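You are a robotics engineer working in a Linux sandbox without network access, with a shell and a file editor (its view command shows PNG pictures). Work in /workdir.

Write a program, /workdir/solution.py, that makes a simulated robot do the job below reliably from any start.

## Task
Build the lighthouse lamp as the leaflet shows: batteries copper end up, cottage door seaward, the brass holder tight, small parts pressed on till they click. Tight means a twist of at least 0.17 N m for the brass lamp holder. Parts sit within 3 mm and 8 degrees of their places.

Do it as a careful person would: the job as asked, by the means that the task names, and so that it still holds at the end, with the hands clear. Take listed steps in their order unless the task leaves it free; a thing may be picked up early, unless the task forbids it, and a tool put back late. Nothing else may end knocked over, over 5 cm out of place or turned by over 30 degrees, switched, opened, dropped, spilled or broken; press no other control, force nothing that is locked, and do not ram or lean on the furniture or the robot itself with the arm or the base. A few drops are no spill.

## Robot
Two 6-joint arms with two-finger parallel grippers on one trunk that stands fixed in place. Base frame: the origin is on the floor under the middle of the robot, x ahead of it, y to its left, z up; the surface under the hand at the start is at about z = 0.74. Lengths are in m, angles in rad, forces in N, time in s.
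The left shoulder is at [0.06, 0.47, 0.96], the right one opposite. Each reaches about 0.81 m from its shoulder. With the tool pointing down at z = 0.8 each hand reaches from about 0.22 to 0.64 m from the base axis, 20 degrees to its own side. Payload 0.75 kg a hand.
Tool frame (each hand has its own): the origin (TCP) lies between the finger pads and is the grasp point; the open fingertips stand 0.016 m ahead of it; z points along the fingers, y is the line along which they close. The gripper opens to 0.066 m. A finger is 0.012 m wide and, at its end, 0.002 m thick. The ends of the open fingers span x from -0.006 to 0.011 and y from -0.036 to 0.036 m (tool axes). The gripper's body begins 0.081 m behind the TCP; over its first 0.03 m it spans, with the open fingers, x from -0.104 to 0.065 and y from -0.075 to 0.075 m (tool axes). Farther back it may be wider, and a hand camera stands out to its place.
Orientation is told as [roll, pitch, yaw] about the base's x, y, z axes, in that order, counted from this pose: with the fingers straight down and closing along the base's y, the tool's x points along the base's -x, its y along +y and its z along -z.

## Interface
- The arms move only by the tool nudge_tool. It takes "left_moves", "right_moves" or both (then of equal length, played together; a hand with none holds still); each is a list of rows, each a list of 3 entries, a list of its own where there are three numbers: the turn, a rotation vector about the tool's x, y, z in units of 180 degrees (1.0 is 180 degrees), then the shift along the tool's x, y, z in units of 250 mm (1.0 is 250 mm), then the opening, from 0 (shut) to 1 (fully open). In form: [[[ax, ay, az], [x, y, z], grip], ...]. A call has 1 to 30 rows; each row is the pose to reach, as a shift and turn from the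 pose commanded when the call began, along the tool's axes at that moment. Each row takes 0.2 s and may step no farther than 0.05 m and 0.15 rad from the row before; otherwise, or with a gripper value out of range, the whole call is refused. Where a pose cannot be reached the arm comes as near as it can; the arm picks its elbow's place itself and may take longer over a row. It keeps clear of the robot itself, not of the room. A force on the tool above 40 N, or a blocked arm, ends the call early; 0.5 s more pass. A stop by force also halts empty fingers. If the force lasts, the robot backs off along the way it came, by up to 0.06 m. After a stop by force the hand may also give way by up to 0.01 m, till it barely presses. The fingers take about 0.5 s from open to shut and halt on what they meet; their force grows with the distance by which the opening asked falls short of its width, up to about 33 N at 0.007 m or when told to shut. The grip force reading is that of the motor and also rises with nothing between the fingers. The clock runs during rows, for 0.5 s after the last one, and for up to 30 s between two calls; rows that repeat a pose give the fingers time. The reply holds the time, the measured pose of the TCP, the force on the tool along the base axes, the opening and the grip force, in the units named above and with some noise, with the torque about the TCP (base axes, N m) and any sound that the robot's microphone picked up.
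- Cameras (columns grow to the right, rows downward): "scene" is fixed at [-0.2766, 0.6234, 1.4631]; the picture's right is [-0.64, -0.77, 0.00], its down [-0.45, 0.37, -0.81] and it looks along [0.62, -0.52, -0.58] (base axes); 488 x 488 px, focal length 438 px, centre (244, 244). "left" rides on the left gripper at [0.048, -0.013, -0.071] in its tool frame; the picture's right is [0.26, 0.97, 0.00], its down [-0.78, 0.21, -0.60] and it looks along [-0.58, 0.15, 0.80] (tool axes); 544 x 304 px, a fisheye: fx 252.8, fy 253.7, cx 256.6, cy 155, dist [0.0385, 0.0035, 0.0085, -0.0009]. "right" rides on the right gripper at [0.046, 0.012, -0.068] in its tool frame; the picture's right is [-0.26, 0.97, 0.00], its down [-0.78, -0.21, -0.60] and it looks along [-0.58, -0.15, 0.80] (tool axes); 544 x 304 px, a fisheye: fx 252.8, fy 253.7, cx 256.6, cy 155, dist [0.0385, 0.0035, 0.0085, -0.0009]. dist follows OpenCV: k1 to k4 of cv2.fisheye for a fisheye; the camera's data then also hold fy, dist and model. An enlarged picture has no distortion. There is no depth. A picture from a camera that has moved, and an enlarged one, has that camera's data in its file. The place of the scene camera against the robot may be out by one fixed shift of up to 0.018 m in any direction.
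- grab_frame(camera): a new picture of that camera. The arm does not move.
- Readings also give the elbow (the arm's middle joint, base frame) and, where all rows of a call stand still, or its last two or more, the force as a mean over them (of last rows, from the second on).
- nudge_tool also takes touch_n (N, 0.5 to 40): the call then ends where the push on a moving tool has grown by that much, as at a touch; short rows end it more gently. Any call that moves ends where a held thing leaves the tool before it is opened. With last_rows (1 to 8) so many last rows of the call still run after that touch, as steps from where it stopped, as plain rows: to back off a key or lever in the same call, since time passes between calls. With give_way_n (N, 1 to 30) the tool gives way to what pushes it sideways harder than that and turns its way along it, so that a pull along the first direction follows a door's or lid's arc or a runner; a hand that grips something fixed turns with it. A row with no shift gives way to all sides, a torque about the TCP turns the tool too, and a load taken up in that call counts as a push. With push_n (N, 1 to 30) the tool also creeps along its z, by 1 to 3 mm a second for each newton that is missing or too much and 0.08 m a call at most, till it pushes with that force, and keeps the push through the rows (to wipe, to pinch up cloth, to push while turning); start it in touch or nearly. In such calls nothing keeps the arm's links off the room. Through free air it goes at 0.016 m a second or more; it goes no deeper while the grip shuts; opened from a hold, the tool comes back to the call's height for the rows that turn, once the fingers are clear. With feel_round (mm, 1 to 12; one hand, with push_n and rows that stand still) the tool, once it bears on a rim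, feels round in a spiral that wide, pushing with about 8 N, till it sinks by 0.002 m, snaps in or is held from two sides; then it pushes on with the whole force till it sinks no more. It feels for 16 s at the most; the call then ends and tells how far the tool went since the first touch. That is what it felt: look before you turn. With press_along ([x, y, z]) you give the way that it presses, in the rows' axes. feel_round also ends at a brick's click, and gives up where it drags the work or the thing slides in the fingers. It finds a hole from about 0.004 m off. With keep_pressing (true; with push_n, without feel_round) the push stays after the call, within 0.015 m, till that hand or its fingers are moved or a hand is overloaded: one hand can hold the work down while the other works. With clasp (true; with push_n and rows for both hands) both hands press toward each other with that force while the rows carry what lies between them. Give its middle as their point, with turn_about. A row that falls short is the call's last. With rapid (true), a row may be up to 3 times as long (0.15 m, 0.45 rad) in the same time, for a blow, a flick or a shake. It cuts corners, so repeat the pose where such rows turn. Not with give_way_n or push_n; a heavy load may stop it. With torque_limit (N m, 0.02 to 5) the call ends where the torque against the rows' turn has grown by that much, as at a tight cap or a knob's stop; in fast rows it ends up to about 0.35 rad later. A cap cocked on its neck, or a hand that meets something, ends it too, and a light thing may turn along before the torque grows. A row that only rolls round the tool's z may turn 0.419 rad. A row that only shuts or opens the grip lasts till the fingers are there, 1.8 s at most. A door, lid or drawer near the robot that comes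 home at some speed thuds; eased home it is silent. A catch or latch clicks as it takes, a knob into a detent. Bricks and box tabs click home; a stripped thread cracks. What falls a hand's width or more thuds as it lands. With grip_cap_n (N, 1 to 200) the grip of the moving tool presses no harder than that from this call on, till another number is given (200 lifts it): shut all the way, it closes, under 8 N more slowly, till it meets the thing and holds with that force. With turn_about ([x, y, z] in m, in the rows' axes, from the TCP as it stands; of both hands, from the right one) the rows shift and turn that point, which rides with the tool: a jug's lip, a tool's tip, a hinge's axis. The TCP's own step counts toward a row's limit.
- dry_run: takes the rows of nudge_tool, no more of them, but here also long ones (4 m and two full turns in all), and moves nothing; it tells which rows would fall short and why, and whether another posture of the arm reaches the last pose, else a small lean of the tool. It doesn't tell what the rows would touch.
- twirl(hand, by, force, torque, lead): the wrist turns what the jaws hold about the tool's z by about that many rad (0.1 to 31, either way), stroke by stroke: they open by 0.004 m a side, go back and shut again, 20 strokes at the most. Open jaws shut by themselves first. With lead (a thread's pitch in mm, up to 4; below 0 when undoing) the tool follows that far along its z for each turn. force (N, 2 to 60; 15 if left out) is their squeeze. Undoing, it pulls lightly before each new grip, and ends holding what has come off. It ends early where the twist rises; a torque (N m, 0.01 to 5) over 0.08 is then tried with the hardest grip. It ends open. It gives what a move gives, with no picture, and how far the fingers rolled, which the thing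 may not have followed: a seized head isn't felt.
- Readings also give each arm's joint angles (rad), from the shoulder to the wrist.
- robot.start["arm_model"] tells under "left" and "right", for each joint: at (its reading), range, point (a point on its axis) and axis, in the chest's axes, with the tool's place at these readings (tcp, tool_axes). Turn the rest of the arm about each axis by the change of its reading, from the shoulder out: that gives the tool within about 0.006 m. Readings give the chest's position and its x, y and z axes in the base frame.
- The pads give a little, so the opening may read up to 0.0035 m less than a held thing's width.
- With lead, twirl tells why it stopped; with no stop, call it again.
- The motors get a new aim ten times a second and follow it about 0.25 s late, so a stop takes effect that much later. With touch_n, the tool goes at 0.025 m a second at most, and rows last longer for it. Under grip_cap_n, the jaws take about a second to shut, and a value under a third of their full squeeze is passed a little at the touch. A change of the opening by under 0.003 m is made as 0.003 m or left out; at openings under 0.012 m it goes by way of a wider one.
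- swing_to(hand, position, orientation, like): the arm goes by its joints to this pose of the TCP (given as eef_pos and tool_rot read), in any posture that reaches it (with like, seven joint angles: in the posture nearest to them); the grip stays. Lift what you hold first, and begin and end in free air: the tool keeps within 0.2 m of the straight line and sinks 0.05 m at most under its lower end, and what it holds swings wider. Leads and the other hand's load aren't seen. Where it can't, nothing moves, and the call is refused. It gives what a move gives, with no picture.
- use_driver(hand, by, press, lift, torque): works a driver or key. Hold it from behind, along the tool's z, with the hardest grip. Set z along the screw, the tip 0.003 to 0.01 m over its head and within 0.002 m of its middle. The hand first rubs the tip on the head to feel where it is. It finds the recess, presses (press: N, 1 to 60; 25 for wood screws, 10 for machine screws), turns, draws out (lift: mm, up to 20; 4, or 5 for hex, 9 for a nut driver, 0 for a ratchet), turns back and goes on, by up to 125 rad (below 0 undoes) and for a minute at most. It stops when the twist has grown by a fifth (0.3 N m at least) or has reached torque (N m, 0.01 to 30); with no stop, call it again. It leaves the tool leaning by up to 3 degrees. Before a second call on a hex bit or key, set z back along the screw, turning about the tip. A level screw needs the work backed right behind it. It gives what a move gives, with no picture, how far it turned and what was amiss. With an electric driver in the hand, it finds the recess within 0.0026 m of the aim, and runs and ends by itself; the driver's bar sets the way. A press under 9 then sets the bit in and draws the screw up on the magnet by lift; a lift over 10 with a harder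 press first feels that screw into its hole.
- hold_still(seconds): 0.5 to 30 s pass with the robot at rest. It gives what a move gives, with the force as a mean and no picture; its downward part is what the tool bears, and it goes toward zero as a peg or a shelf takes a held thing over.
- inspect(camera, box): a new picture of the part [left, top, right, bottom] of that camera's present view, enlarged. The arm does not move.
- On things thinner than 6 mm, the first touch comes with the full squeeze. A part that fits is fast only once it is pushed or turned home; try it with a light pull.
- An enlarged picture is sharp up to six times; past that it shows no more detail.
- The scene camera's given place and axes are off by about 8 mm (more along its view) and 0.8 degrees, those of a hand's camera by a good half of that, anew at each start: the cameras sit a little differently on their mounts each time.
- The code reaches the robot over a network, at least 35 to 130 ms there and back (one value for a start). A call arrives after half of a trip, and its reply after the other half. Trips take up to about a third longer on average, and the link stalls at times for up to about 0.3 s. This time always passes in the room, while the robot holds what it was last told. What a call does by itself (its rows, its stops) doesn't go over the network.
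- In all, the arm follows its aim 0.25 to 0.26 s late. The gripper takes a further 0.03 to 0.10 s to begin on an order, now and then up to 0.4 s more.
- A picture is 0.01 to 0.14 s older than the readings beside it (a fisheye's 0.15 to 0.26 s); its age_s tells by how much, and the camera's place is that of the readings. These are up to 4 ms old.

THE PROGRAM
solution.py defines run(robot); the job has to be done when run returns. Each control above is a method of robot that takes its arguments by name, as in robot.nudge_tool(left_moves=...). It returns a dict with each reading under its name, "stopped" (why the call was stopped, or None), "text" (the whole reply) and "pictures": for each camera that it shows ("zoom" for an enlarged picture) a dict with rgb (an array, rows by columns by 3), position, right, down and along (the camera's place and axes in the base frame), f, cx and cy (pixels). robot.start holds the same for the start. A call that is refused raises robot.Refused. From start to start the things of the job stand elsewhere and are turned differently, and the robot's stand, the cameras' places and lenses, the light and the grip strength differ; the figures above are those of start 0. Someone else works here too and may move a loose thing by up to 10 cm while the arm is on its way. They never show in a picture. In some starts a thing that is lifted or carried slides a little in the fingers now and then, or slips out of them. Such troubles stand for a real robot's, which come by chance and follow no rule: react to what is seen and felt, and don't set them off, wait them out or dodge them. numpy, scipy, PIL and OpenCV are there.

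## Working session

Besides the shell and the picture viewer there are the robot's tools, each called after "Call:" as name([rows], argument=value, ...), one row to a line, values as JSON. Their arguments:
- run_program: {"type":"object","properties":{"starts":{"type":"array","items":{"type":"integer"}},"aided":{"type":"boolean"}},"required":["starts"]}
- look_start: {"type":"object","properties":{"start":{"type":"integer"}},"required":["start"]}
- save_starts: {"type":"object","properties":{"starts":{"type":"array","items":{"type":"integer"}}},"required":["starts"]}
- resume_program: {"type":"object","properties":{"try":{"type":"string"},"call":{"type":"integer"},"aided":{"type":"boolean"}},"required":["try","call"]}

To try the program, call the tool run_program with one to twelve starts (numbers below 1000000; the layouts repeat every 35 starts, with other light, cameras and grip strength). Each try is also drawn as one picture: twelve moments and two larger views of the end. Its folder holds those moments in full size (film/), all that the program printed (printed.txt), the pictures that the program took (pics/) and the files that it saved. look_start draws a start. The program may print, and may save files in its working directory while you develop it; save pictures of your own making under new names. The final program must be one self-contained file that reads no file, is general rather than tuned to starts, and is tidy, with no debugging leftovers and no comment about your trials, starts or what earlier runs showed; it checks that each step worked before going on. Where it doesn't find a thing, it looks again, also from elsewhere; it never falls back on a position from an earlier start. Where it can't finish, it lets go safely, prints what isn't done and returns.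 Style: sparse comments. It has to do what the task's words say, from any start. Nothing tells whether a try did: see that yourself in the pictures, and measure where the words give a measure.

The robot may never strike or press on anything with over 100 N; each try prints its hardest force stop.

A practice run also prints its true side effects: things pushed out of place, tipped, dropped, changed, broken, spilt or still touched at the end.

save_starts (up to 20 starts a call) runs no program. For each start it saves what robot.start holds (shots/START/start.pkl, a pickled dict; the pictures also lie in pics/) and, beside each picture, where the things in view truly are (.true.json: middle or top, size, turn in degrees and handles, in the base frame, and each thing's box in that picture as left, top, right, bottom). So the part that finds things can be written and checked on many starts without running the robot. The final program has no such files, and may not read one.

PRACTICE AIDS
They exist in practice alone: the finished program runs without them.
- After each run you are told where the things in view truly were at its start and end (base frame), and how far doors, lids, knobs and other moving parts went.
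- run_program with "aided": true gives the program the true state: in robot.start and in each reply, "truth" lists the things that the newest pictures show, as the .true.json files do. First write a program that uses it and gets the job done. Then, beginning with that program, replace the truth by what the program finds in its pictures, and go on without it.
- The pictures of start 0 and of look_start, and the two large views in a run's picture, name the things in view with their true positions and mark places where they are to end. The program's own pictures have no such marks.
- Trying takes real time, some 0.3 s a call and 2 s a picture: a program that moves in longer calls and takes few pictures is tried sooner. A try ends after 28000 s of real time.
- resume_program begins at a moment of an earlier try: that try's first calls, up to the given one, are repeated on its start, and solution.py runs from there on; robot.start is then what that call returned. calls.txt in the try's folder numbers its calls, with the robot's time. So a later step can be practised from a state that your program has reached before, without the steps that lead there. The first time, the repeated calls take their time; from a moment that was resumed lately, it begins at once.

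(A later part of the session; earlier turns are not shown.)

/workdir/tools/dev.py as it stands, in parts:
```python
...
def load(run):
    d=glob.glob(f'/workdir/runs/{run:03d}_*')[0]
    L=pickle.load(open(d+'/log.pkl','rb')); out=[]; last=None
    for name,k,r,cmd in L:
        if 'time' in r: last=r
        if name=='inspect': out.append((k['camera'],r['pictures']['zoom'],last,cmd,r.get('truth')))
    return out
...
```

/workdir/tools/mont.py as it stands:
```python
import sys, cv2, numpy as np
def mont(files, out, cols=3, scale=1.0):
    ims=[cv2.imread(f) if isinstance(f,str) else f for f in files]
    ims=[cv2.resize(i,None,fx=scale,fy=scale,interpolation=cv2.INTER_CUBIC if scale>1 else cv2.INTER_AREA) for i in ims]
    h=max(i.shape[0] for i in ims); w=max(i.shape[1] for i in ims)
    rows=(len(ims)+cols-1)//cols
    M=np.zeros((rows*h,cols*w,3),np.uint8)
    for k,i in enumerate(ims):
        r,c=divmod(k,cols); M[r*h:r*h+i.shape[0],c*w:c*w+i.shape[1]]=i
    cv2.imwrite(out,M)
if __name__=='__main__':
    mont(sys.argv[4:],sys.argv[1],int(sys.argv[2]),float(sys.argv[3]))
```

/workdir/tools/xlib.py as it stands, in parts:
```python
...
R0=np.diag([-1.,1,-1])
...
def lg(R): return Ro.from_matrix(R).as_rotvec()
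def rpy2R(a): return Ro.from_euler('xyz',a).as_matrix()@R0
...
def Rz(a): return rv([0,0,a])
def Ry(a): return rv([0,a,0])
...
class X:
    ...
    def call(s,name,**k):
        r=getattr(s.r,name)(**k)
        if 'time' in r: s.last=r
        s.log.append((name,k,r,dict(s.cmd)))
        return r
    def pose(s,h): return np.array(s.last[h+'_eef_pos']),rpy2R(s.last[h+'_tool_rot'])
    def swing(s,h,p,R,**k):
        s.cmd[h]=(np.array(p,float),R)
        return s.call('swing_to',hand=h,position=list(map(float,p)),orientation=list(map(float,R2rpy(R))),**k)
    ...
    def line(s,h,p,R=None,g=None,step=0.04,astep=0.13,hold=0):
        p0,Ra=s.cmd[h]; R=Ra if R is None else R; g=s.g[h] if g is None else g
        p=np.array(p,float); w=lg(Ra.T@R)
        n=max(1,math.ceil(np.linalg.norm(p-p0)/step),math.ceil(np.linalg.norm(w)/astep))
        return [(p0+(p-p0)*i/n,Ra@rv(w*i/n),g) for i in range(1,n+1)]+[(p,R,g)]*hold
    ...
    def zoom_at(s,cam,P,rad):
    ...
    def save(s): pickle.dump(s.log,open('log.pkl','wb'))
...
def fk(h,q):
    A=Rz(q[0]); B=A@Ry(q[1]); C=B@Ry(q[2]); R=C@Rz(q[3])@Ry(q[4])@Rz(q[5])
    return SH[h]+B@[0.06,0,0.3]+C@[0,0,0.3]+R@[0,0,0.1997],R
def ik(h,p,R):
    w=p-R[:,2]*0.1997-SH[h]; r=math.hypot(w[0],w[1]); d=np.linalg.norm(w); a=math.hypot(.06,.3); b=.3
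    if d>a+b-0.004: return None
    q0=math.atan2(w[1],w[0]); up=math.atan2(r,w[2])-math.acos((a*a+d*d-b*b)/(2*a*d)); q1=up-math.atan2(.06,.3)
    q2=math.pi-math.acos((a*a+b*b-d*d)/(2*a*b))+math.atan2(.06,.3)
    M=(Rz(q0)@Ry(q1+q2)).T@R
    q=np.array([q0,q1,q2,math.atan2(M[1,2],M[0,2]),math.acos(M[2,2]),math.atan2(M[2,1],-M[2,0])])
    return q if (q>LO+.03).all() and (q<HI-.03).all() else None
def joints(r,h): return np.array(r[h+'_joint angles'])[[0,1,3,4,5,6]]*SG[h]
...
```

View /workdir/v/f1.png

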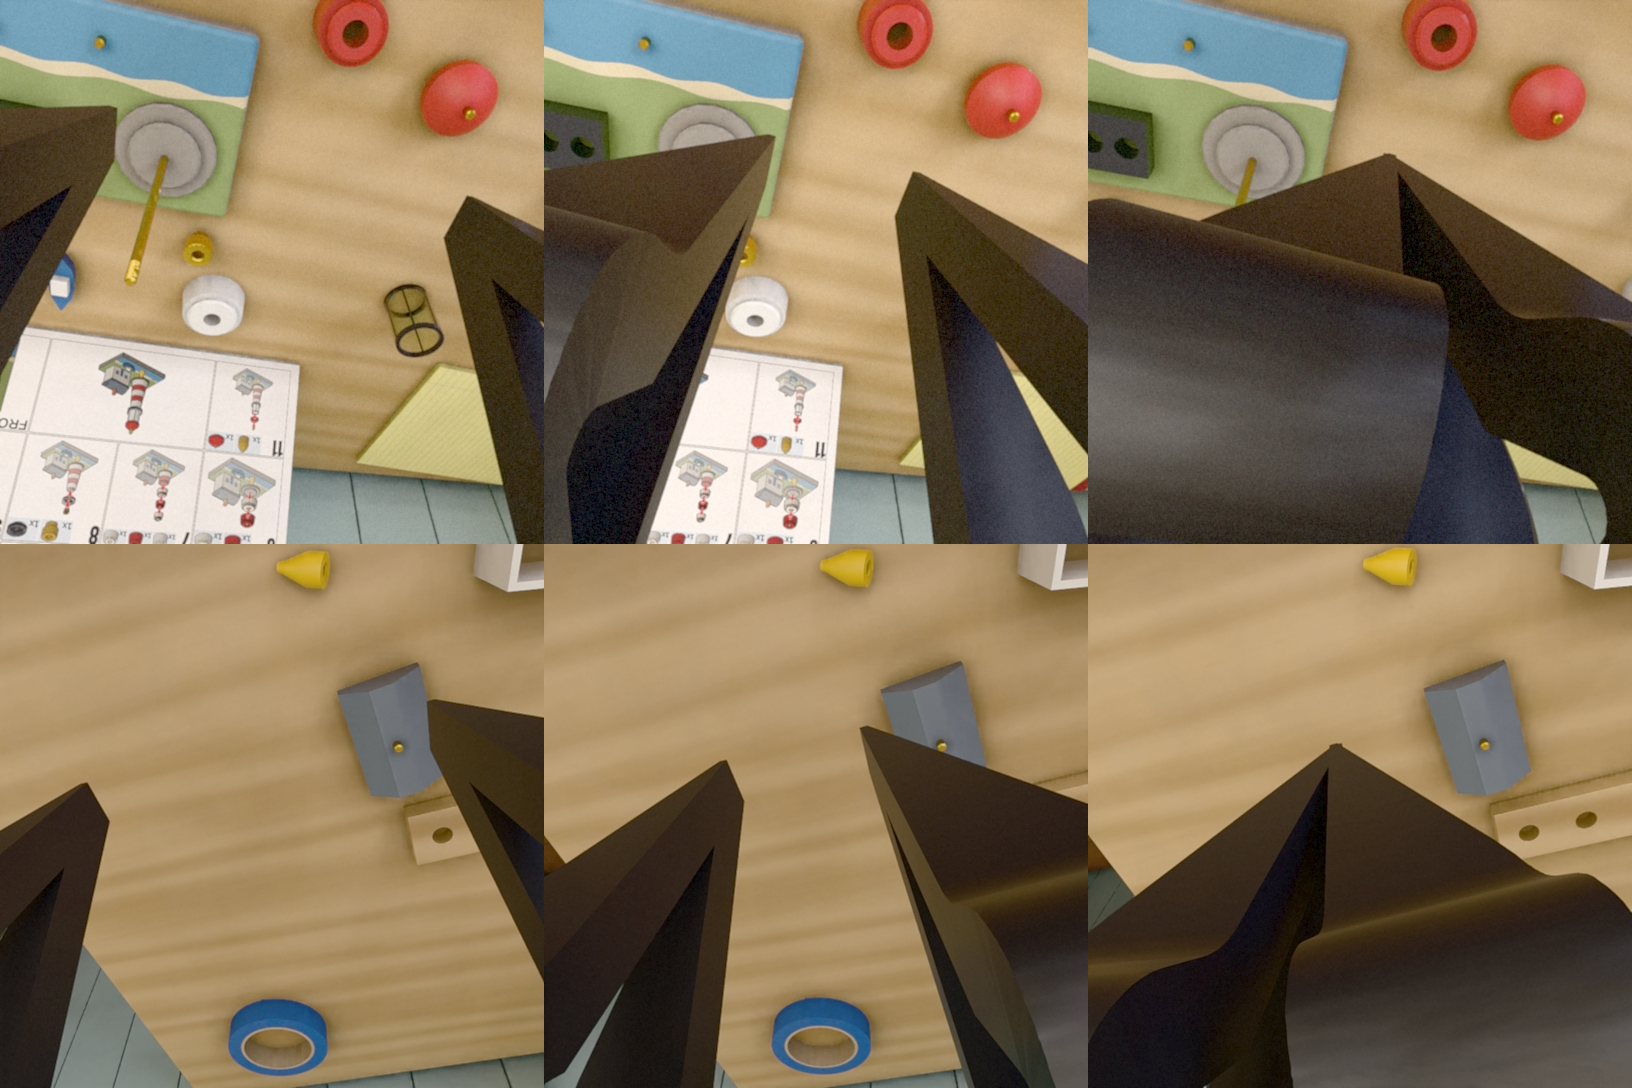

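View /workdir/v/f2.png

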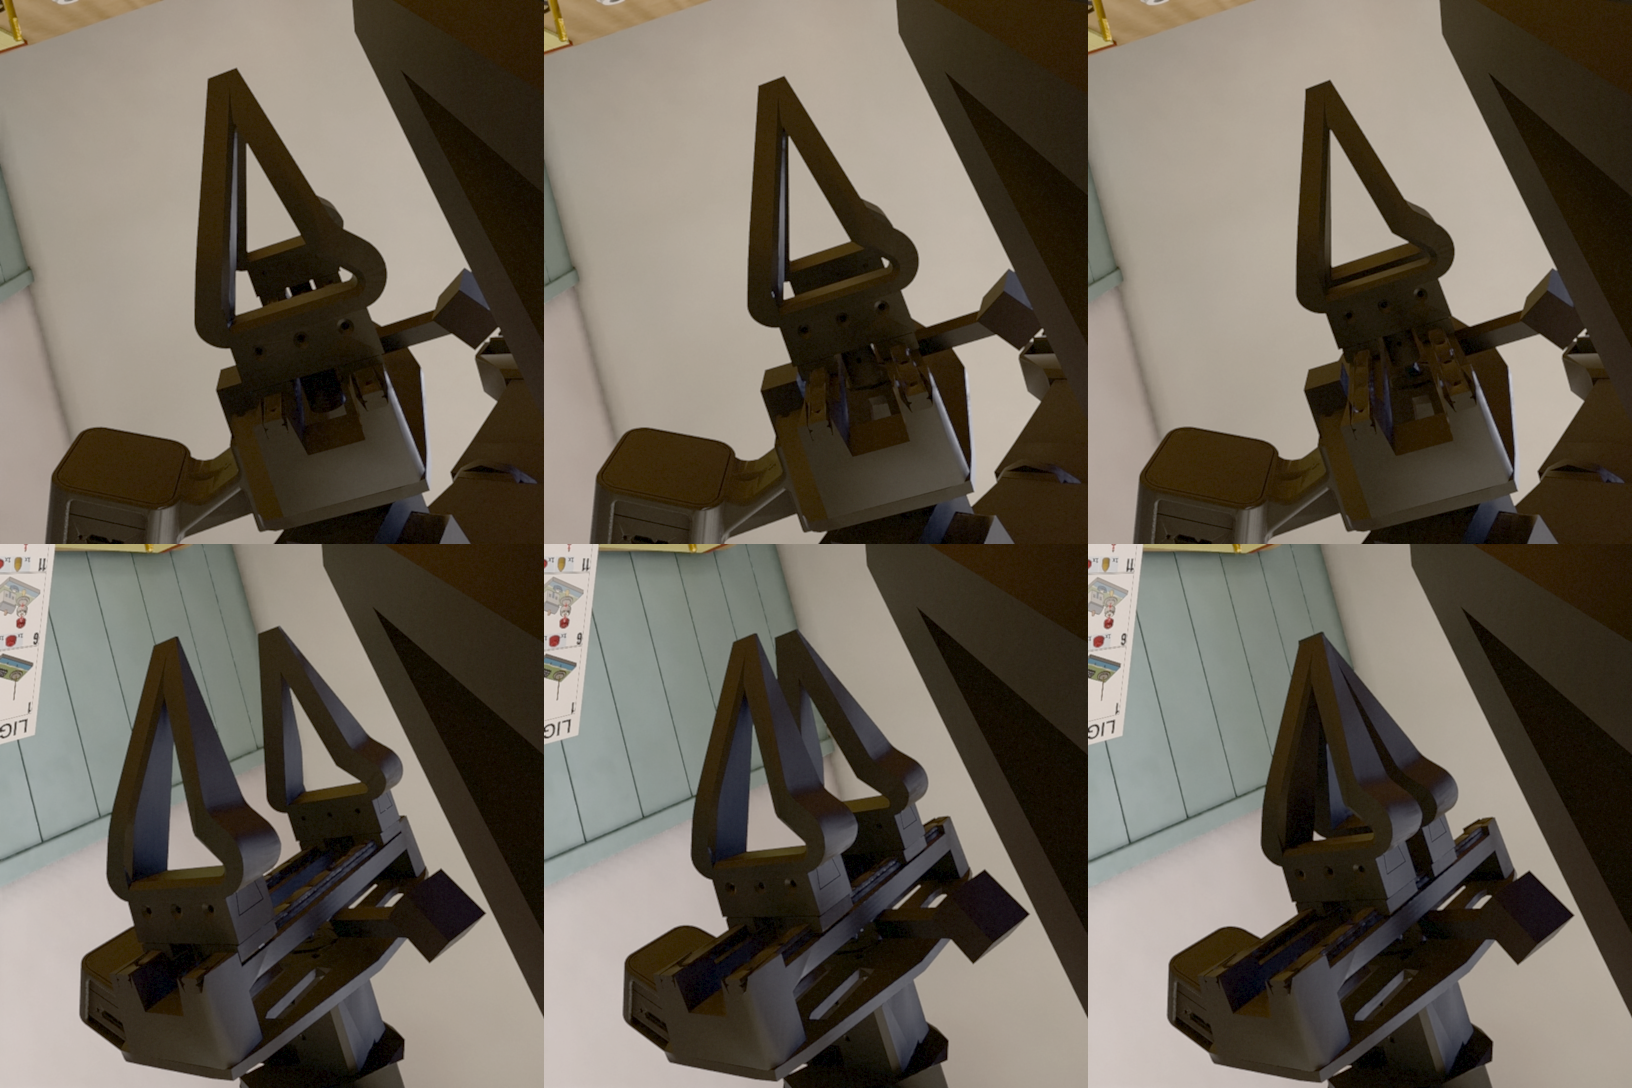

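```bash
cd /workdir; cat > exp/fric1.py <<'E'
import sys,glob,pickle; sys.path.insert(0,'/workdir/tools')
from xlib import *
import cv2
np.set_printoptions(suppress=True,precision=1,linewidth=160)
rows={'left':[],'right':[]}
for run in (7,8):
    L=pickle.load(open(glob.glob(f'/workdir/runs/{run:03d}_*')[0]+'/log.pkl','rb')); prev=None
    for name,k,r,cmd in L:
        if 'time' not in r: continue
        if prev is not None and name in('nudge_tool','swing_to'):
            h=k.get('hand') or ('left' if 'left_moves' in k else 'right')
            qc=ik(h,*cmd[h]); q=joints(r,h); q0=joints(prev,h)
            qq=ik(h,np.array(r[h+'_eef_pos']),rpy2R(r[h+'_tool_rot']))
            if qc is not None and qq is not None and not r['stopped'] and np.abs(qq-q).max()<.02: rows[h].append(np.r_[qc-qq,q-q0,q,name=='swing_to'])
        prev=r
im=np.full((600,1500,3),255,np.uint8)
for i,h in enumerate(rows):
    A=np.array(rows[h]); print(h,len(A))
    for j in range(6):
        for a in A:
            x=np.sign(a[6+j])*min(abs(a[6+j])/.2,1)**.5
            cv2.circle(im,(int(125+250*j+110*x),int(150+300*i-a[j]*4000)),2,(0,0,255) if a[-1] else (255,0,0),-1)
        cv2.line(im,(250*j+5,150+300*i),(250*j+245,150+300*i),(0,0,0))
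        for t in (-20,-10,10,20): cv2.line(im,(250*j+120,150+300*i-4*t),(250*j+130,150+300*i-4*t),(0,0,0))
        for sw in (0,1):
            m=(np.abs(A[:,6+j])>.03)&(A[:,-1]==sw)
            if m.sum()<5: continue
            q=A[m,12:18]; X=np.c_[np.sign(A[m,6+j]),np.ones(m.sum())]
            c=np.linalg.lstsq(X,A[m,j],rcond=None)[0]; print(' ',j,sw,m.sum(),c*1e3,round((A[m,j]-X@c).std()*1e3,1))
cv2.imwrite('v/fr.png',im)
E
python3 exp/fric1.py
```

```text
left 159
  0 0 42 [1.2 0.1] 2.2
  0 1 32 [ 2.  -0.1] 2.0
  1 0 107 [  9.5 -14.6] 7.4
  1 1 31 [  6.3 -10.5] 5.0
  2 0 107 [ 7.  -7.7] 6.3
  2 1 34 [ 7.9 -7.2] 2.4
  3 0 81 [ 2.4 -0.1] 4.3
  3 1 27 [5.2 0.4] 3.3
  4 0 108 [4.4 0.2] 6.5
  4 1 32 [4.8 0.1] 3.0
  5 0 99 [ 2.4 -0.5] 5.8
  5 1 34 [ 3.3 -0.1] 4.0
right 123
  0 0 22 [-0.1  0.8] 1.8
  0 1 35 [ 1.6 -0.3] 1.9
  1 0 64 [ 12.5 -17.5] 5.8
  1 1 32 [  9.7 -15.2] 7.9
  2 0 78 [  9.5 -10.1] 7.7
  2 1 32 [ 8.5 -7.1] 2.9
  3 0 44 [2.7 0.6] 4.9
  3 1 31 [5.1 2.2] 3.3
  4 0 78 [4.4 1.4] 4.9
  4 1 32 [ 3.4 -0.5] 3.6
  5 0 75 [ 2.5 -0.2] 5.3
  5 1 35 [ 3.4 -0.5] 4.8
```

View /workdir/v/fr.png

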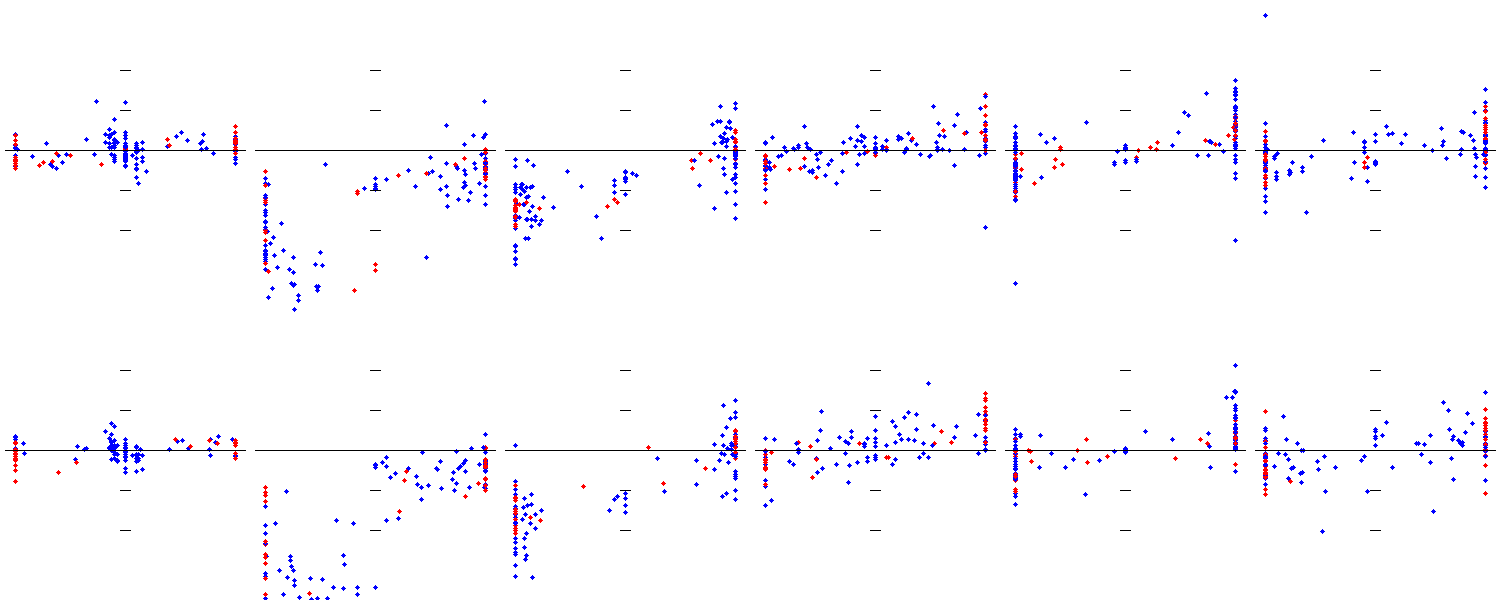

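```bash
cd /workdir; cat > solution.py <<'E'
import sys; sys.path.insert(0,'/workdir/tools')
from xlib import *
def run(robot):
    x=X(robot); data=[]; H=('left','right')
    def both(Q,tag):
        k={}
        for h in H:
            p0,Ra=x.cmd[h]; P=[fk(h,q) for q in Q[h]]
            k[h+'_moves']=[[(lg(Ra.T@R)/np.pi).tolist(),(Ra.T@(p-p0)/0.25).tolist(),1.] for p,R in P]; x.cmd[h]=P[-1]
        r=x.call('nudge_tool',**k)
        data.append((tag,{h:(Q[h][-1],ik(h,*x.pose(h)),joints(r,h),r[h+'_force'],r[h+'_wrist_torque']) for h in H},r['stopped']))
    for n,(p,lean) in enumerate([([.33,.40,.92],0),([.5,.25,.93],.5)]):
        q0={}
        for h,s in zip(H,(1,-1)):
            R=Rz(-.4*s)@Ry(-lean)@R0; P=np.array(p)*[1,s,1]; x.swing(h,P,R); q0[h]=ik(h,P,R)
        d=np.array([1,1,-1,1,1,1])*.004; a=0
        for st in [1]*10+[-1]*16+[1]*12+[-.25]*6+[-1]*8+[-.25]*6:
            a+=st; both({h:[q0[h]+a*d] for h in H},('stair',n))
        rng=np.random.default_rng(n); cur={h:q0[h]+a*d for h in H}
        for k in range(16):
            Q={}
            for h in H:
                t=q0[h]+rng.uniform(-1,1,6)*[.06,.06,.06,.1,.1,.2]
                f=[.25,.5,.75,1] if k%2 else [.25,.5,.75,.9,.96,1]
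                Q[h]=[cur[h]+(t-cur[h])*u for u in f]; cur[h]=t
            try: both(Q,('jump',n,k%2))
            except robot.Refused as e: print(e); break
            if k%4<2: both({h:[cur[h]]*2 for h in H},('hold',n))
    pickle.dump(data,open('data.pkl','wb'))
    if abs(robot.start['left_eef_pos'][0]-pickle.load(open('/workdir/shots/1/start.pkl','rb'))['left_eef_pos'][0])<.002:
        x.swing('right',[.25,-.3,1.05],R0)
        for yaw in (0,.8,1.57,2.3,-.8,-1.57,-2.3):
            x.swing('left',[0.33,0.12,1.0],Rz(yaw-.8)@R0)
            for p,R in [([.30,-.12,1.06],Rz(1.45)@Ry(-1.0)@R0),([.30,-.10,.98],Rz(1.45)@Ry(-1.5)@R0)]:
                try: x.swing('right',p,R)
                except robot.Refused as e: print(e); continue
                x.call('hold_still',seconds=.5)
                x.zoom_at('right',[.33,.12,1.08],.15)
    x.save()
E
```

```text
(no output)
```

Call:
run_program(starts=[1,2], aided=true)

```text
start 1: the program ran to its end; ended at 235 s after 218 calls; force stops 0; side effects: none; picture: runs/009_start1/film.png
truly, at the start (base frame, m): tower ring middle [0.583, 0.261, 0.754], turned -14.0 degrees; tower ring middle [0.236, 0.201, 0.754], turned -34.0 degrees; tower ring middle [0.499, 0.581, 0.754], turned -4.0 degrees; tower ring middle [0.327, 0.309, 0.754], turned 2.0 degrees; tower ring middle [0.398, 0.54, 0.754], turned 44.0 degrees; night light battery middle [0.228, -0.027, 0.765], turned -49.0 degrees; night light battery middle [0.481, -0.005, 0.765], turned -42.0 degrees; night light battery middle [0.323, -0.021, 0.765], turned -134.0 degrees; lighthouse gallery middle [0.309, 0.521, 0.749], turned 133.0 degrees; lantern glass middle [0.549, 0.442, 0.767], turned 35.0 degrees; lantern dome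 middle [0.355, 0.395, 0.759], turned -51.0 degrees; toy cottage middle [0.313, -0.096, 0.769], turned -102.0 degrees; cottage roof middle [0.415, -0.207, 0.758], turned 4.0 degrees; brass lamp holder middle [0.517, 0.239, 0.751], turned -80.0 degrees; night light bulb middle [0.538, -0.004, 0.748], turned 164.0 degrees; brass finial middle [0.512, 0.101, 0.747], turned -48.0 degrees
truly, at the end (base frame, m): tower ring middle [0.583, 0.261, 0.754], turned -14.0 degrees; tower ring middle [0.236, 0.201, 0.754], turned -34.0 degrees; tower ring middle [0.499, 0.581, 0.754], turned -4.0 degrees; tower ring middle [0.327, 0.309, 0.754], turned 2.0 degrees; tower ring middle [0.398, 0.54, 0.754], turned 44.0 degrees; night light battery middle [0.228, -0.027, 0.765], turned -49.0 degrees; night light battery middle [0.481, -0.005, 0.765], turned -42.0 degrees; night light battery middle [0.323, -0.021, 0.765], turned -134.0 degrees; lighthouse gallery middle [0.309, 0.521, 0.749], turned 133.0 degrees; lantern glass middle [0.549, 0.442, 0.767], turned 35.0 degrees; lantern dome middle [0.355, 0.395, 0.759], turned -51.0 degrees; toy cottage middle [0.313, -0.096, 0.769], turned -102.0 degrees; cottage roof middle [0.415, -0.207, 0.758], turned 4.0 degrees; brass lamp holder middle [0.517, 0.239, 0.751], turned -80.0 degrees; night light bulb middle [0.538, -0.004, 0.748], turned 164.0 degrees; brass finial middle [0.512, 0.101, 0.747], turned -48.0 degrees

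start 2: the program ran to its end; ended at 164 s after 168 calls; force stops 0; side effects: none; picture: runs/009_start2/film.png
truly, at the start (base frame, m): tower ring middle [0.404, 0.139, 0.754], turned 101.0 degrees; tower ring middle [0.29, 0.115, 0.754], turned -61.0 degrees; tower ring middle [0.564, 0.233, 0.754], turned 18.0 degrees; tower ring middle [0.379, 0.271, 0.754], turned 68.0 degrees; tower ring middle [0.311, 0.381, 0.754], turned -51.0 degrees; night light battery middle [0.437, -0.521, 0.765], turned -3.0 degrees; night light battery middle [0.565, -0.1, 0.765], turned -65.0 degrees; night light battery middle [0.565, -0.056, 0.765], turned 116.0 degrees; lighthouse gallery middle [0.556, 0.414, 0.749], turned -99.0 degrees; lantern glass middle [0.47, 0.233, 0.767], turned 100.0 degrees; lantern dome middle [0.267, 0.238, 0.759], turned 149.0 degrees; toy cottage middle [0.436, -0.264, 0.769], turned -52.0 degrees; cottage roof middle [0.435, -0.372, 0.758], turned -157.0 degrees; brass lamp holder middle [0.563, 0.035, 0.751], turned 26.0 degrees; night light bulb middle [0.616, -0.282, 0.748], turned -161.0 degrees; brass finial middle [0.633, 0.027, 0.747], turned -32.0 degrees
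truly, at the end (base frame, m): tower ring middle [0.404, 0.139, 0.754], turned 101.0 degrees; tower ring middle [0.29, 0.115, 0.754], turned -61.0 degrees; tower ring middle [0.564, 0.233, 0.754], turned 18.0 degrees; tower ring middle [0.379, 0.271, 0.754], turned 68.0 degrees; tower ring middle [0.311, 0.381, 0.754], turned -51.0 degrees; night light battery middle [0.437, -0.521, 0.765], turned -3.0 degrees; night light battery middle [0.565, -0.1, 0.765], turned -65.0 degrees; night light battery middle [0.565, -0.056, 0.765], turned 116.0 degrees; lighthouse gallery middle [0.556, 0.414, 0.749], turned -99.0 degrees; lantern glass middle [0.47, 0.233, 0.767], turned 100.0 degrees; lantern dome middle [0.267, 0.238, 0.759], turned 149.0 degrees; toy cottage middle [0.436, -0.264, 0.769], turned -52.0 degrees; cottage roof middle [0.435, -0.372, 0.758], turned -157.0 degrees; brass lamp holder middle [0.563, 0.035, 0.751], turned 26.0 degrees; night light bulb middle [0.616, -0.282, 0.748], turned -161.0 degrees; toy buoy middle [0.316, -0.205, 0.748], turned 118.0 degrees
```

```bash
cd /workdir; cat > exp/fric2.py <<'E'
import sys,glob,pickle; sys.path.insert(0,'/workdir/tools')
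from xlib import *
import cv2
np.set_printoptions(suppress=True,precision=1,linewidth=160)
im=np.full((1000,1500,3),255,np.uint8)
for si,s in enumerate((1,2)):
    D=pickle.load(open(f'/workdir/runs/009_start{s}/data.pkl','rb'))
    for i,h in enumerate(('left','right')):
      for n in (0,1):
        S=[d[1][h] for d in D if d[0]==('stair',n)]
        c=np.array([a[0] for a in S]); q=np.array([a[1] for a in S]); e=(c-q)*1e3
        y0=125+250*(2*si+i)
        for j in range(6):
            P=np.c_[250*j+10+4*np.arange(len(S)),y0-e[:,j]*3].astype(np.int32)
            cv2.polylines(im,[P],False,(255,0,0) if n else (0,0,255),1,cv2.LINE_AA)
            cv2.line(im,(250*j+5,y0),(250*j+245,y0),(0,0,0))
            for t in (-30,-20,-10,10,20): cv2.line(im,(250*j+3,y0-3*t),(250*j+10,y0-3*t),(0,0,0))
cv2.imwrite('v/fr.png',im)
E
python3 exp/fric2.py
```

```text
(no output)
```

View /workdir/v/fr.png

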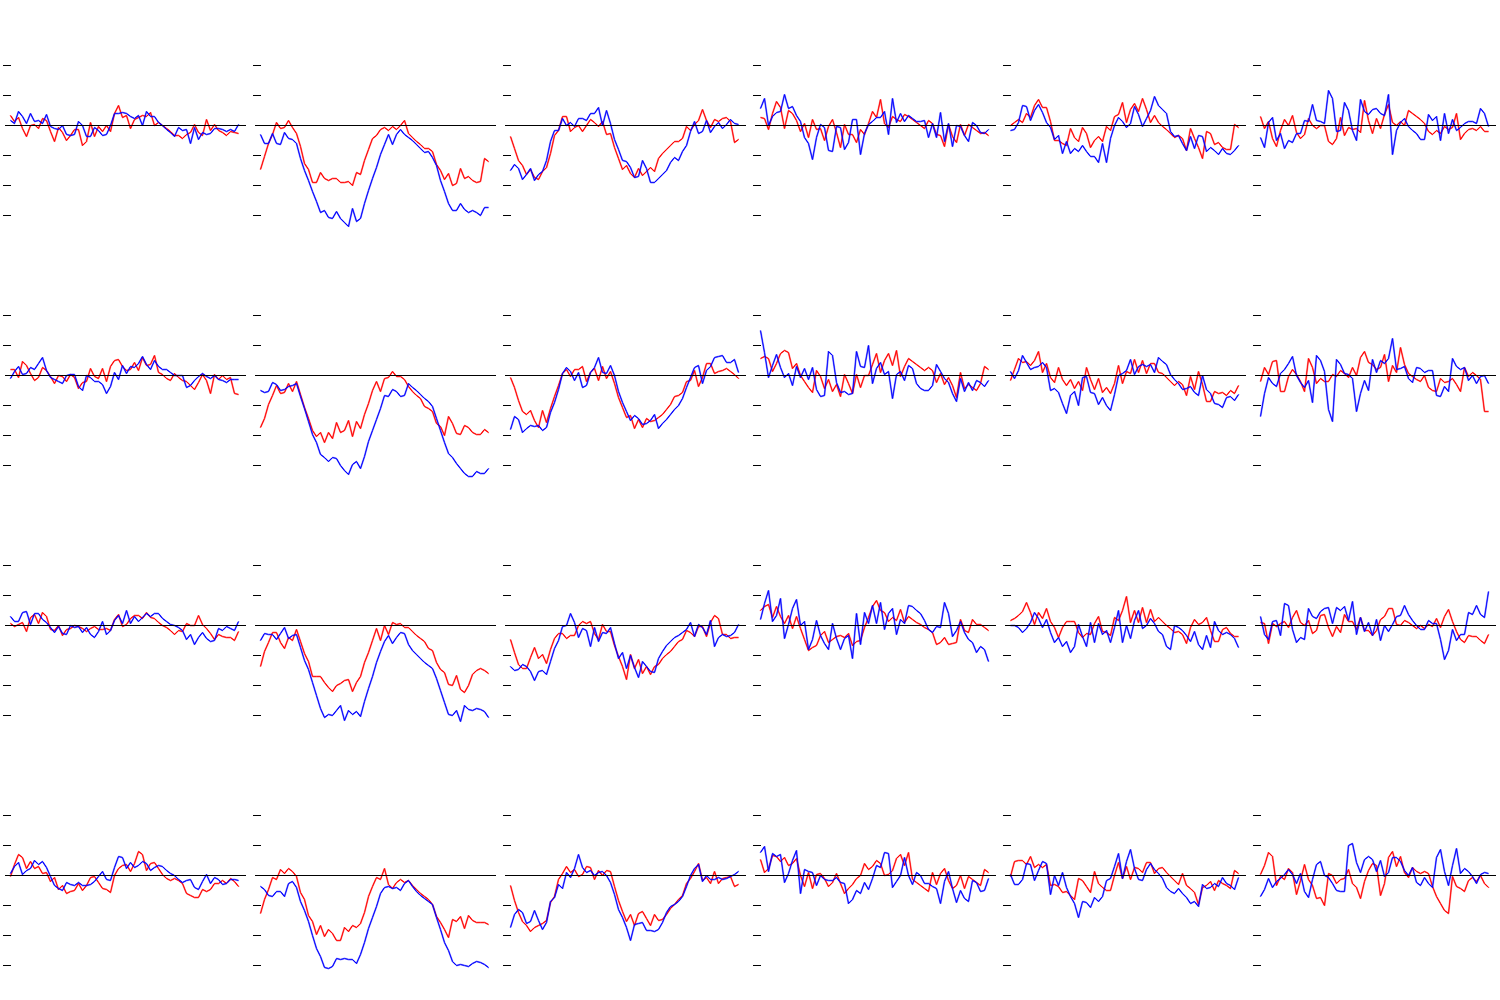

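```bash
cd /workdir; python3 - <<'E'
import sys,glob,pickle; sys.path.insert(0,'/workdir/tools')
from xlib import *
np.set_printoptions(suppress=True,precision=1,linewidth=200)
D=pickle.load(open(f'/workdir/runs/009_start2/data.pkl','rb'))
S=[d[1]['left'] for d in D if d[0]==('stair',1)]
c0=S[0][0]
for a in S[:58]:
    p=fk('left',a[1])[0]; pc=fk('left',a[0])[0]
    print(((a[0]-c0)*1e3)[:1],(a[2]-c0)*1e3,(a[1]-a[2])*1e3,(p-pc)*1e3)
E
```

```text
[0.] [-1.   6.7 11.7 -3.7  2.7  0.1] [-1.8 -1.7  2.3  1.8 -2.5 -2.8] [-4.8  0.7 -7.5]
[4.] [ 4.   7.7 11.7 -3.7  2.7  9.1] [-1.2 -0.8 -0.7  0.4  1.5 -2. ] [-5.   1.  -6.9]
[8.] [ 7.  11.7  5.7 -3.7  8.7 13.1] [-0.2 -0.5  1.2  0.   0.2 -0.4] [-5.3  0.5 -7.1]
[12.] [ 7.  16.7  0.7 12.3 15.7  9.1] [ 0.8 -1.4  0.4 -1.4 -1.3  1.9] [-5.1  0.1 -6.6]
[16.] [11.  21.7 -4.3 12.3 20.7 14.1] [ 0.5 -0.7  2.1  0.4 -3.7  0.5] [-5.3 -0.2 -7.5]
[20.] [19.  23.7 -6.3 10.3 20.7 25.1] [ 1.  -0.9  1.9  0.8 -1.6 -1.5] [-4.9  1.2 -6.9]
[24.] [19.  27.7 -9.3 26.3 22.7 20.1] [ 1.  -2.9  3.8  2.2 -2.8 -3.3] [-5.2  0.9 -6.6]
[28.] [ 25.   34.7 -16.3  28.3  29.7  23.1] [-0.8 -2.   3.8 -0.5 -3.8 -1.7] [-5.   0.3 -7.6]
[32.] [ 30.   37.7 -20.3  28.3  34.7  33.1] [ 0.1 -2.1  3.4 -1.8 -2.   0.5] [-5.2  0.8 -7.3]
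[36.] [ 35.   41.7 -21.3  28.3  35.7  40.1] [ 0.1 -2.5  1.9 -0.8 -1.5  1.8] [-5.2  0.8 -7.4]
[32.] [ 33.   41.7 -21.3  33.3  35.7  35.1] [-0.1 -2.   1.3 -1.  -1.1  1. ] [-3.9  2.5 -8.3]
[28.] [ 32.   41.7 -21.3  26.3  34.7  35.1] [-1.5 -1.8  1.   0.5 -0.8 -2.3] [-3.1  2.8 -9.1]
[24.] [ 25.   41.7 -23.3  31.3  30.7  21.1] [-0.4 -2.8  4.6  0.9 -2.5 -2.7] [-2.1  2.5 -9.5]
[20.] [ 23.   41.7 -21.3  24.3  29.7  18.1] [-0.3 -2.4  1.9  0.4 -2.5 -0.9] [ -1.2   2.8 -10.3]
[16.] [ 19.   41.7 -18.3  12.3  22.7  14.1] [ 0.1 -2.2  2.4  2.3 -1.3 -0.4] [ -1.1   2.2 -12.1]
[12.] [ 12.   41.7 -16.3  14.3  22.7   9.1] [ 0.2 -1.8  0.5  1.3 -1.6 -1.6] [ -1.1   1.2 -13.2]
[8.] [  9.   41.7 -11.3  14.3  16.7   4.1] [-0.1 -2.7  2.4 -0.1 -1.6 -1.4] [ -1.4   2.1 -15.5]
[4.] [ 4.  35.7 -1.3 12.3  4.7 -0.9] [ 0.6 -1.7  1.6 -0.1 -0.8 -0.8] [ -1.7   2.3 -16.2]
[0.] [ 2.  30.7 -1.3  2.3  4.7 -2.9] [ 0.4 -0.5  2.5 -2.7 -0.8  2.4] [ -1.5   2.1 -15.6]
[-4.] [-3.  25.7  2.7  2.3  6.7 -9.9] [-0.2 -1.   3.1 -1.9 -3.6  0.2] [ -2.1   2.2 -15.3]
[-8.] [ -5.   20.7  12.7   2.3  -5.3 -13.9] [ 0.3 -1.8  2.6 -2.2 -3.5  1.1] [ -1.6   3.7 -15.7]
[-12.] [ -8.   20.7  12.7 -10.7  -5.3 -14.9] [ 0.2 -0.7  0.3  3.2 -0.9 -3.4] [ -1.    3.5 -16.5]
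[-16.] [-14.   13.7  19.7 -11.7 -14.3 -16.9] [ 0.3 -1.3  1.8 -0.9 -2.3 -0.5] [ -1.6   2.6 -15.8]
[-20.] [-21.   11.7  19.7  -8.7 -14.3 -27.9] [-0.1 -1.7  2.8 -0.2 -2.7 -0. ] [ -1.7   1.7 -15.8]
[-24.] [-21.    6.7  25.7 -25.7 -21.3 -21.9] [-0.  -1.8  1.1 -2.2 -0.7  1.1] [ -1.4   2.  -15.3]
[-28.] [-26.    4.7  26.7 -24.7 -21.3 -25.9] [-0.3 -2.3  2.2  3.1 -1.  -4.7] [ -1.2   2.5 -15.7]
[-24.] [-26.    2.7  28.7 -27.7 -23.3 -20.9] [ 0.5 -1.2  1.6 -0.5  0.1 -0.9] [ -3.1   0.4 -14.8]
[-20.] [-24.    2.7  28.7 -20.7 -23.3 -20.9] [ 0.8 -1.5  2.3  0.2 -1.5  0. ] [ -3.7   0.1 -13.9]
[-16.] [-17.    2.7  23.7 -20.7  -9.3 -11.9] [ 0.6 -1.3  1.5 -1.6 -0.8 -0.6] [ -4.4   1.4 -12.4]
[-12.] [-15.    2.7  23.7 -11.7  -9.3 -13.9] [-1.7 -2.1  2.9 -0.7 -2.5  0.1] [ -5.5   0.3 -11.4]
[-8.] [ -8.    2.7  14.7 -15.7  -0.3  -0.9] [-0.4 -2.   3.4  0.3 -3.3 -1.9] [-4.2  1.1 -8.4]
[-4.] [-7.   2.7 14.7 -3.7 -2.3 -2.9] [ 0.2 -1.3  3.4  1.1 -3.1 -1. ] [-4.4  0.9 -7.6]
[0.] [-1.   4.7 14.7 -3.7 -4.3  2.1] [-0.2 -1.2  2.7 -0.2 -0.5 -0. ] [-4.7  1.2 -7.5]
[4.] [ 2.  11.7  5.7 -1.7  6.7  6.1] [-0.5 -1.6  2.4  0.  -1.6 -2.4] [-4.6  0.3 -7.5]
[8.] [ 4.  14.7  2.7 12.3  9.7  6.1] [ 0.1 -2.6  3.  -1.  -1.6 -0.8] [-4.6  0.6 -6.9]
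[12.] [ 9.  14.7  2.7 12.3  9.7  9.1] [ 0.1 -0.2  0.7 -2.   0.3 -0.2] [-4.8  0.5 -6.6]
[16.] [12.  20.7 -2.3 12.3 15.7 14.1] [ 0.3 -1.8  2.   3.2 -0.2 -4.6] [-5.2  0.5 -7. ]
[20.] [16.  27.7 -9.3 12.3 22.7 18.1] [ 0.1 -1.1  0.3  1.1 -0.5 -1.5] [-4.9 -0.6 -7.4]
[19.] [ 16.   28.7 -11.3  12.3  23.7  18.1] [ 0.7 -1.   1.1  0.6 -1.4 -0.5] [-4.1  0.  -7.7]
[18.] [ 16.   28.7 -13.3  14.3  23.7  18.1] [ 0.8 -0.8  2.1 -1.   1.4  0.2] [-3.8  0.7 -8. ]
[17.] [ 16.   28.7 -13.3  14.3  25.7  18.1] [ 0.9 -0.5  1.7 -1.1 -0.5  0.4] [-3.4  1.3 -8.2]
[16.] [ 16.   28.7 -13.3  14.3  16.7  18.1] [ 0.3 -0.1  1.5  0.2 -0.6 -0.6] [-1.6  0.8 -7.7]
[15.] [ 16.   28.7 -13.3  14.3  16.7  16.1] [-0.2 -0.2  1.9  2.1 -0.8 -2.5] [-1.4  1.3 -8. ]
[14.] [ 16.   28.7 -13.3  14.3  16.7  16.1] [-0.2 -0.2  1.9  2.1 -0.8 -2.5] [-1.   1.8 -8.2]
[10.] [16.  28.7 -9.3  7.3 13.7 14.1] [-1.  -0.7  0.7  3.3 -0.3 -4.6] [-0.5  3.1 -9.7]
[6.] [ 9.  28.7 -9.3  9.3 13.7  9.1] [ 0.3 -0.8  2.4 -2.4 -2.1  1.8] [ -0.6   2.3 -10.9]
[2.] [ 7.  28.7 -1.3 -3.7  4.7 13.1] [ 1.6 -0.9  3.2 -1.7 -0.4  0.6] [ -1.3   3.4 -14.3]
[-2.] [ 2.  28.7  0.7 -3.7  4.7  4.1] [ 0.1 -0.9  1.1 -2.1 -0.3  2.3] [ -1.2   2.5 -15.2]
[-6.] [-3.  25.7  4.7 -1.7  2.7 -4.9] [-0.6 -1.5  2.1 -0.6 -0.5  0.5] [ -1.8   2.8 -15.8]
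[-10.] [-7.  20.7 11.7 -4.7 -5.3 -7.9] [ 1.5 -2.3  1.3 -3.3 -1.3  2.9] [ -1.2   3.4 -15.3]
[-14.] [ -8.   18.7  11.7 -15.7  -5.3  -7.9] [-0.5 -0.4  0.7  0.6 -1.2 -2.8] [ -0.6   3.3 -16. ]
[-18.] [-14.   11.7  21.7 -15.7 -16.3 -14.9] [ 1.3 -2.8  3.5  0.1 -2.8 -0. ] [ -1.3   3.9 -15.6]
[-19.] [-17.    9.7  21.7 -15.7 -16.3 -20.9] [-1.  -0.6  1.4  1.4 -0.8 -2.4] [ -1.8   2.1 -15.3]
[-20.] [-19.    9.7  21.7 -15.7 -16.3 -20.9] [ 0.9 -1.   1.6  1.5 -0.7 -2.6] [ -1.5   2.6 -15.5]
[-21.] [-21.    7.7  21.7 -13.7 -16.3 -23.9] [ 0.6 -0.8  3.1  1.8 -2.2 -3.4] [ -1.6   2.4 -15.2]
[-22.] [-22.    7.7  23.7 -13.7 -16.3 -27.9] [ 1.1 -1.4  1.6 -1.2 -2.4  2.6] [ -1.6   2.4 -15.3]
[-23.] [-22.    7.7  23.7 -13.7 -16.3 -27.9] [ 0.9 -1.8  1.9 -1.1 -2.2  2.4] [ -1.3   2.9 -15.4]
[-24.] [-24.    7.7  23.7 -11.7 -16.3 -32.9] [-1.2 -0.8  0.  -0.3 -0.3 -2.2] [ -1.5   1.8 -15.6]
```

```bash
cd /workdir; cat > exp/fric3.py <<'E'
import sys,glob,pickle; sys.path.insert(0,'/workdir/tools')
from xlib import *
np.set_printoptions(suppress=True,precision=1,linewidth=200)
def feats(q):
    xe=.06*math.cos(q[1])+.3*math.sin(q[1]); xw=.3*math.sin(q[1]+q[2]); z=(Ry(q[1]+q[2])@Rz(q[3])@Ry(q[4]))[:,2]
    return xe,xw,z[0]*.2
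rows=[]
for s in (1,2):
    D=pickle.load(open(f'/workdir/runs/009_start{s}/data.pkl','rb'))
    for hi,h in enumerate(('left','right')):
        for a,b in zip(D,D[1:]):
            if a[0][1]!=b[0][1]: continue
            A,B=a[1][h],b[1][h]
            rows.append((b[0][0],b[0][2] if b[0][0]=='jump' else 0,s,hi,b[0][1],B[0]-B[1],B[1]-A[1],B[0]-A[0],feats(B[1]),fk(h,B[1])[0]-fk(h,A[1])[0]))
print('hold drift',np.std([r[-1] for r in rows if r[0]=='hold'],0)*1e3)
for j in range(6):
  for n in (0,1):
    out=''
    for kind,k in (('stair',0),('jump',0),('jump',1)):
        for sg in (1,-1):
            e=np.array([r[5][j] for r in rows if r[0]==kind and r[1]==k and r[4]==n and r[6][j]*sg>(.002 if kind=='stair' else .01) and r[7][j]*sg>0])*1e3
            out+=f' | {e.mean():6.1f} {e.std():4.1f}'
    print(j,n,out)
for j in (1,2):
    for sg in (1,-1):
        S=[r for r in rows if r[0]!='hold' and r[6][j]*sg>.002 and r[7][j]*sg>0]
        X=np.array([[1,*r[8]] for r in S]); e=np.array([r[5][j] for r in S])*1e3
        c=np.linalg.lstsq(X,e,rcond=None)[0]; res=e-X@c; print(j,sg,c,res.std(),[round(np.mean([x for x,r in zip(res,S) if r[2:4]==k]),1) for k in ((1,0),(1,1),(2,0),(2,1))],X.mean(0))
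E
python3 exp/fric3.py; python3 - <<'E'
import sys; sys.path.insert(0,'/workdir/tools')
from dev import *
import glob
L=pickle.load(open('/workdir/runs/009_start1/log.pkl','rb'))
P=[r['pictures']['zoom'] for n,k,r,c in L if n=='inspect']; print(len(P))
mont([(255*(p['rgb'][...,::-1]/255.)**.6).astype(np.uint8) for p in P],'/workdir/v/g.png',5,0.65)
E
```

```text
hold drift [0.4 0.2 0.5]
0 0  |    1.7  1.9 |   -1.8  2.2 |    2.1  2.2 |   -3.3  2.5 |    3.4  2.4 |   -2.9  2.6
0 1  |    2.3  1.5 |   -1.9  1.6 |    2.7  2.0 |   -2.8  1.3 |    1.4  2.2 |   -1.7  2.1
1 0  |   -2.1  2.3 |  -17.7  2.3 |    0.7  1.6 |  -15.8  1.7 |    1.4  0.9 |  -17.4  2.3
1 1  |   -4.7  1.6 |  -29.4  1.8 |   -4.3  2.1 |  -29.0  1.7 |   -6.0  1.1 |  -28.0  2.2
2 0  |   -0.9  2.2 |  -13.9  2.2 |   -2.6  2.6 |  -15.8  2.2 |   -0.9  2.4 |  -15.5  2.5
2 1  |   -0.8  2.7 |  -15.0  2.3 |   -2.2  2.7 |  -14.4  3.3 |   -1.9  2.5 |  -15.2  3.5
3 0  |    2.8  2.6 |   -1.5  2.6 |    2.7  2.3 |   -2.3  2.6 |    2.9  3.0 |   -2.8  2.0
3 1  |    0.9  3.5 |   -1.1  3.7 |   -0.5  4.6 |   -1.4  3.5 |    2.5  4.6 |   -3.5  5.8
4 0  |    2.4  2.0 |   -2.4  2.8 |    4.4  1.3 |   -2.1  3.0 |    3.0  2.6 |   -3.2  2.8
4 1  |    0.8  2.7 |   -5.1  3.4 |    1.1  4.1 |   -3.3  2.0 |    2.4  4.4 |   -5.0  4.5
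5 0  |   -0.3  3.1 |   -0.8  3.1 |    4.2  4.0 |   -3.6  4.1 |    2.1  4.0 |   -3.6  3.8
5 1  |   -0.0  4.0 |    2.0  4.6 |    4.5  4.9 |   -1.0  5.0 |    3.7  6.3 |   -2.9  7.6
1 1 [ 18.9   1.5 -78.9 -32.4] 2.0847365031564773 [np.float64(0.3), np.float64(-0.4), np.float64(0.5), np.float64(-0.4)] [1.  0.1 0.3 0. ]
1 -1 [-10.3 -87.2 -20.3 -20. ] 2.217169814634761 [np.float64(0.4), np.float64(-0.3), np.float64(-0.4), np.float64(0.4)] [1.  0.1 0.3 0. ]
2 1 [-40.2  45.2 145.9 -62.5] 2.4782799539918985 [np.float64(0.4), np.float64(0.7), np.float64(-1.4), np.float64(0.5)] [1.  0.1 0.3 0. ]
2 -1 [  43.7  -23.9 -220.7   39.6] 2.4860806445086197 [np.float64(-0.5), np.float64(-0.7), np.float64(1.3), np.float64(-0.2)] [1.  0.1 0.3 0. ]
14
```

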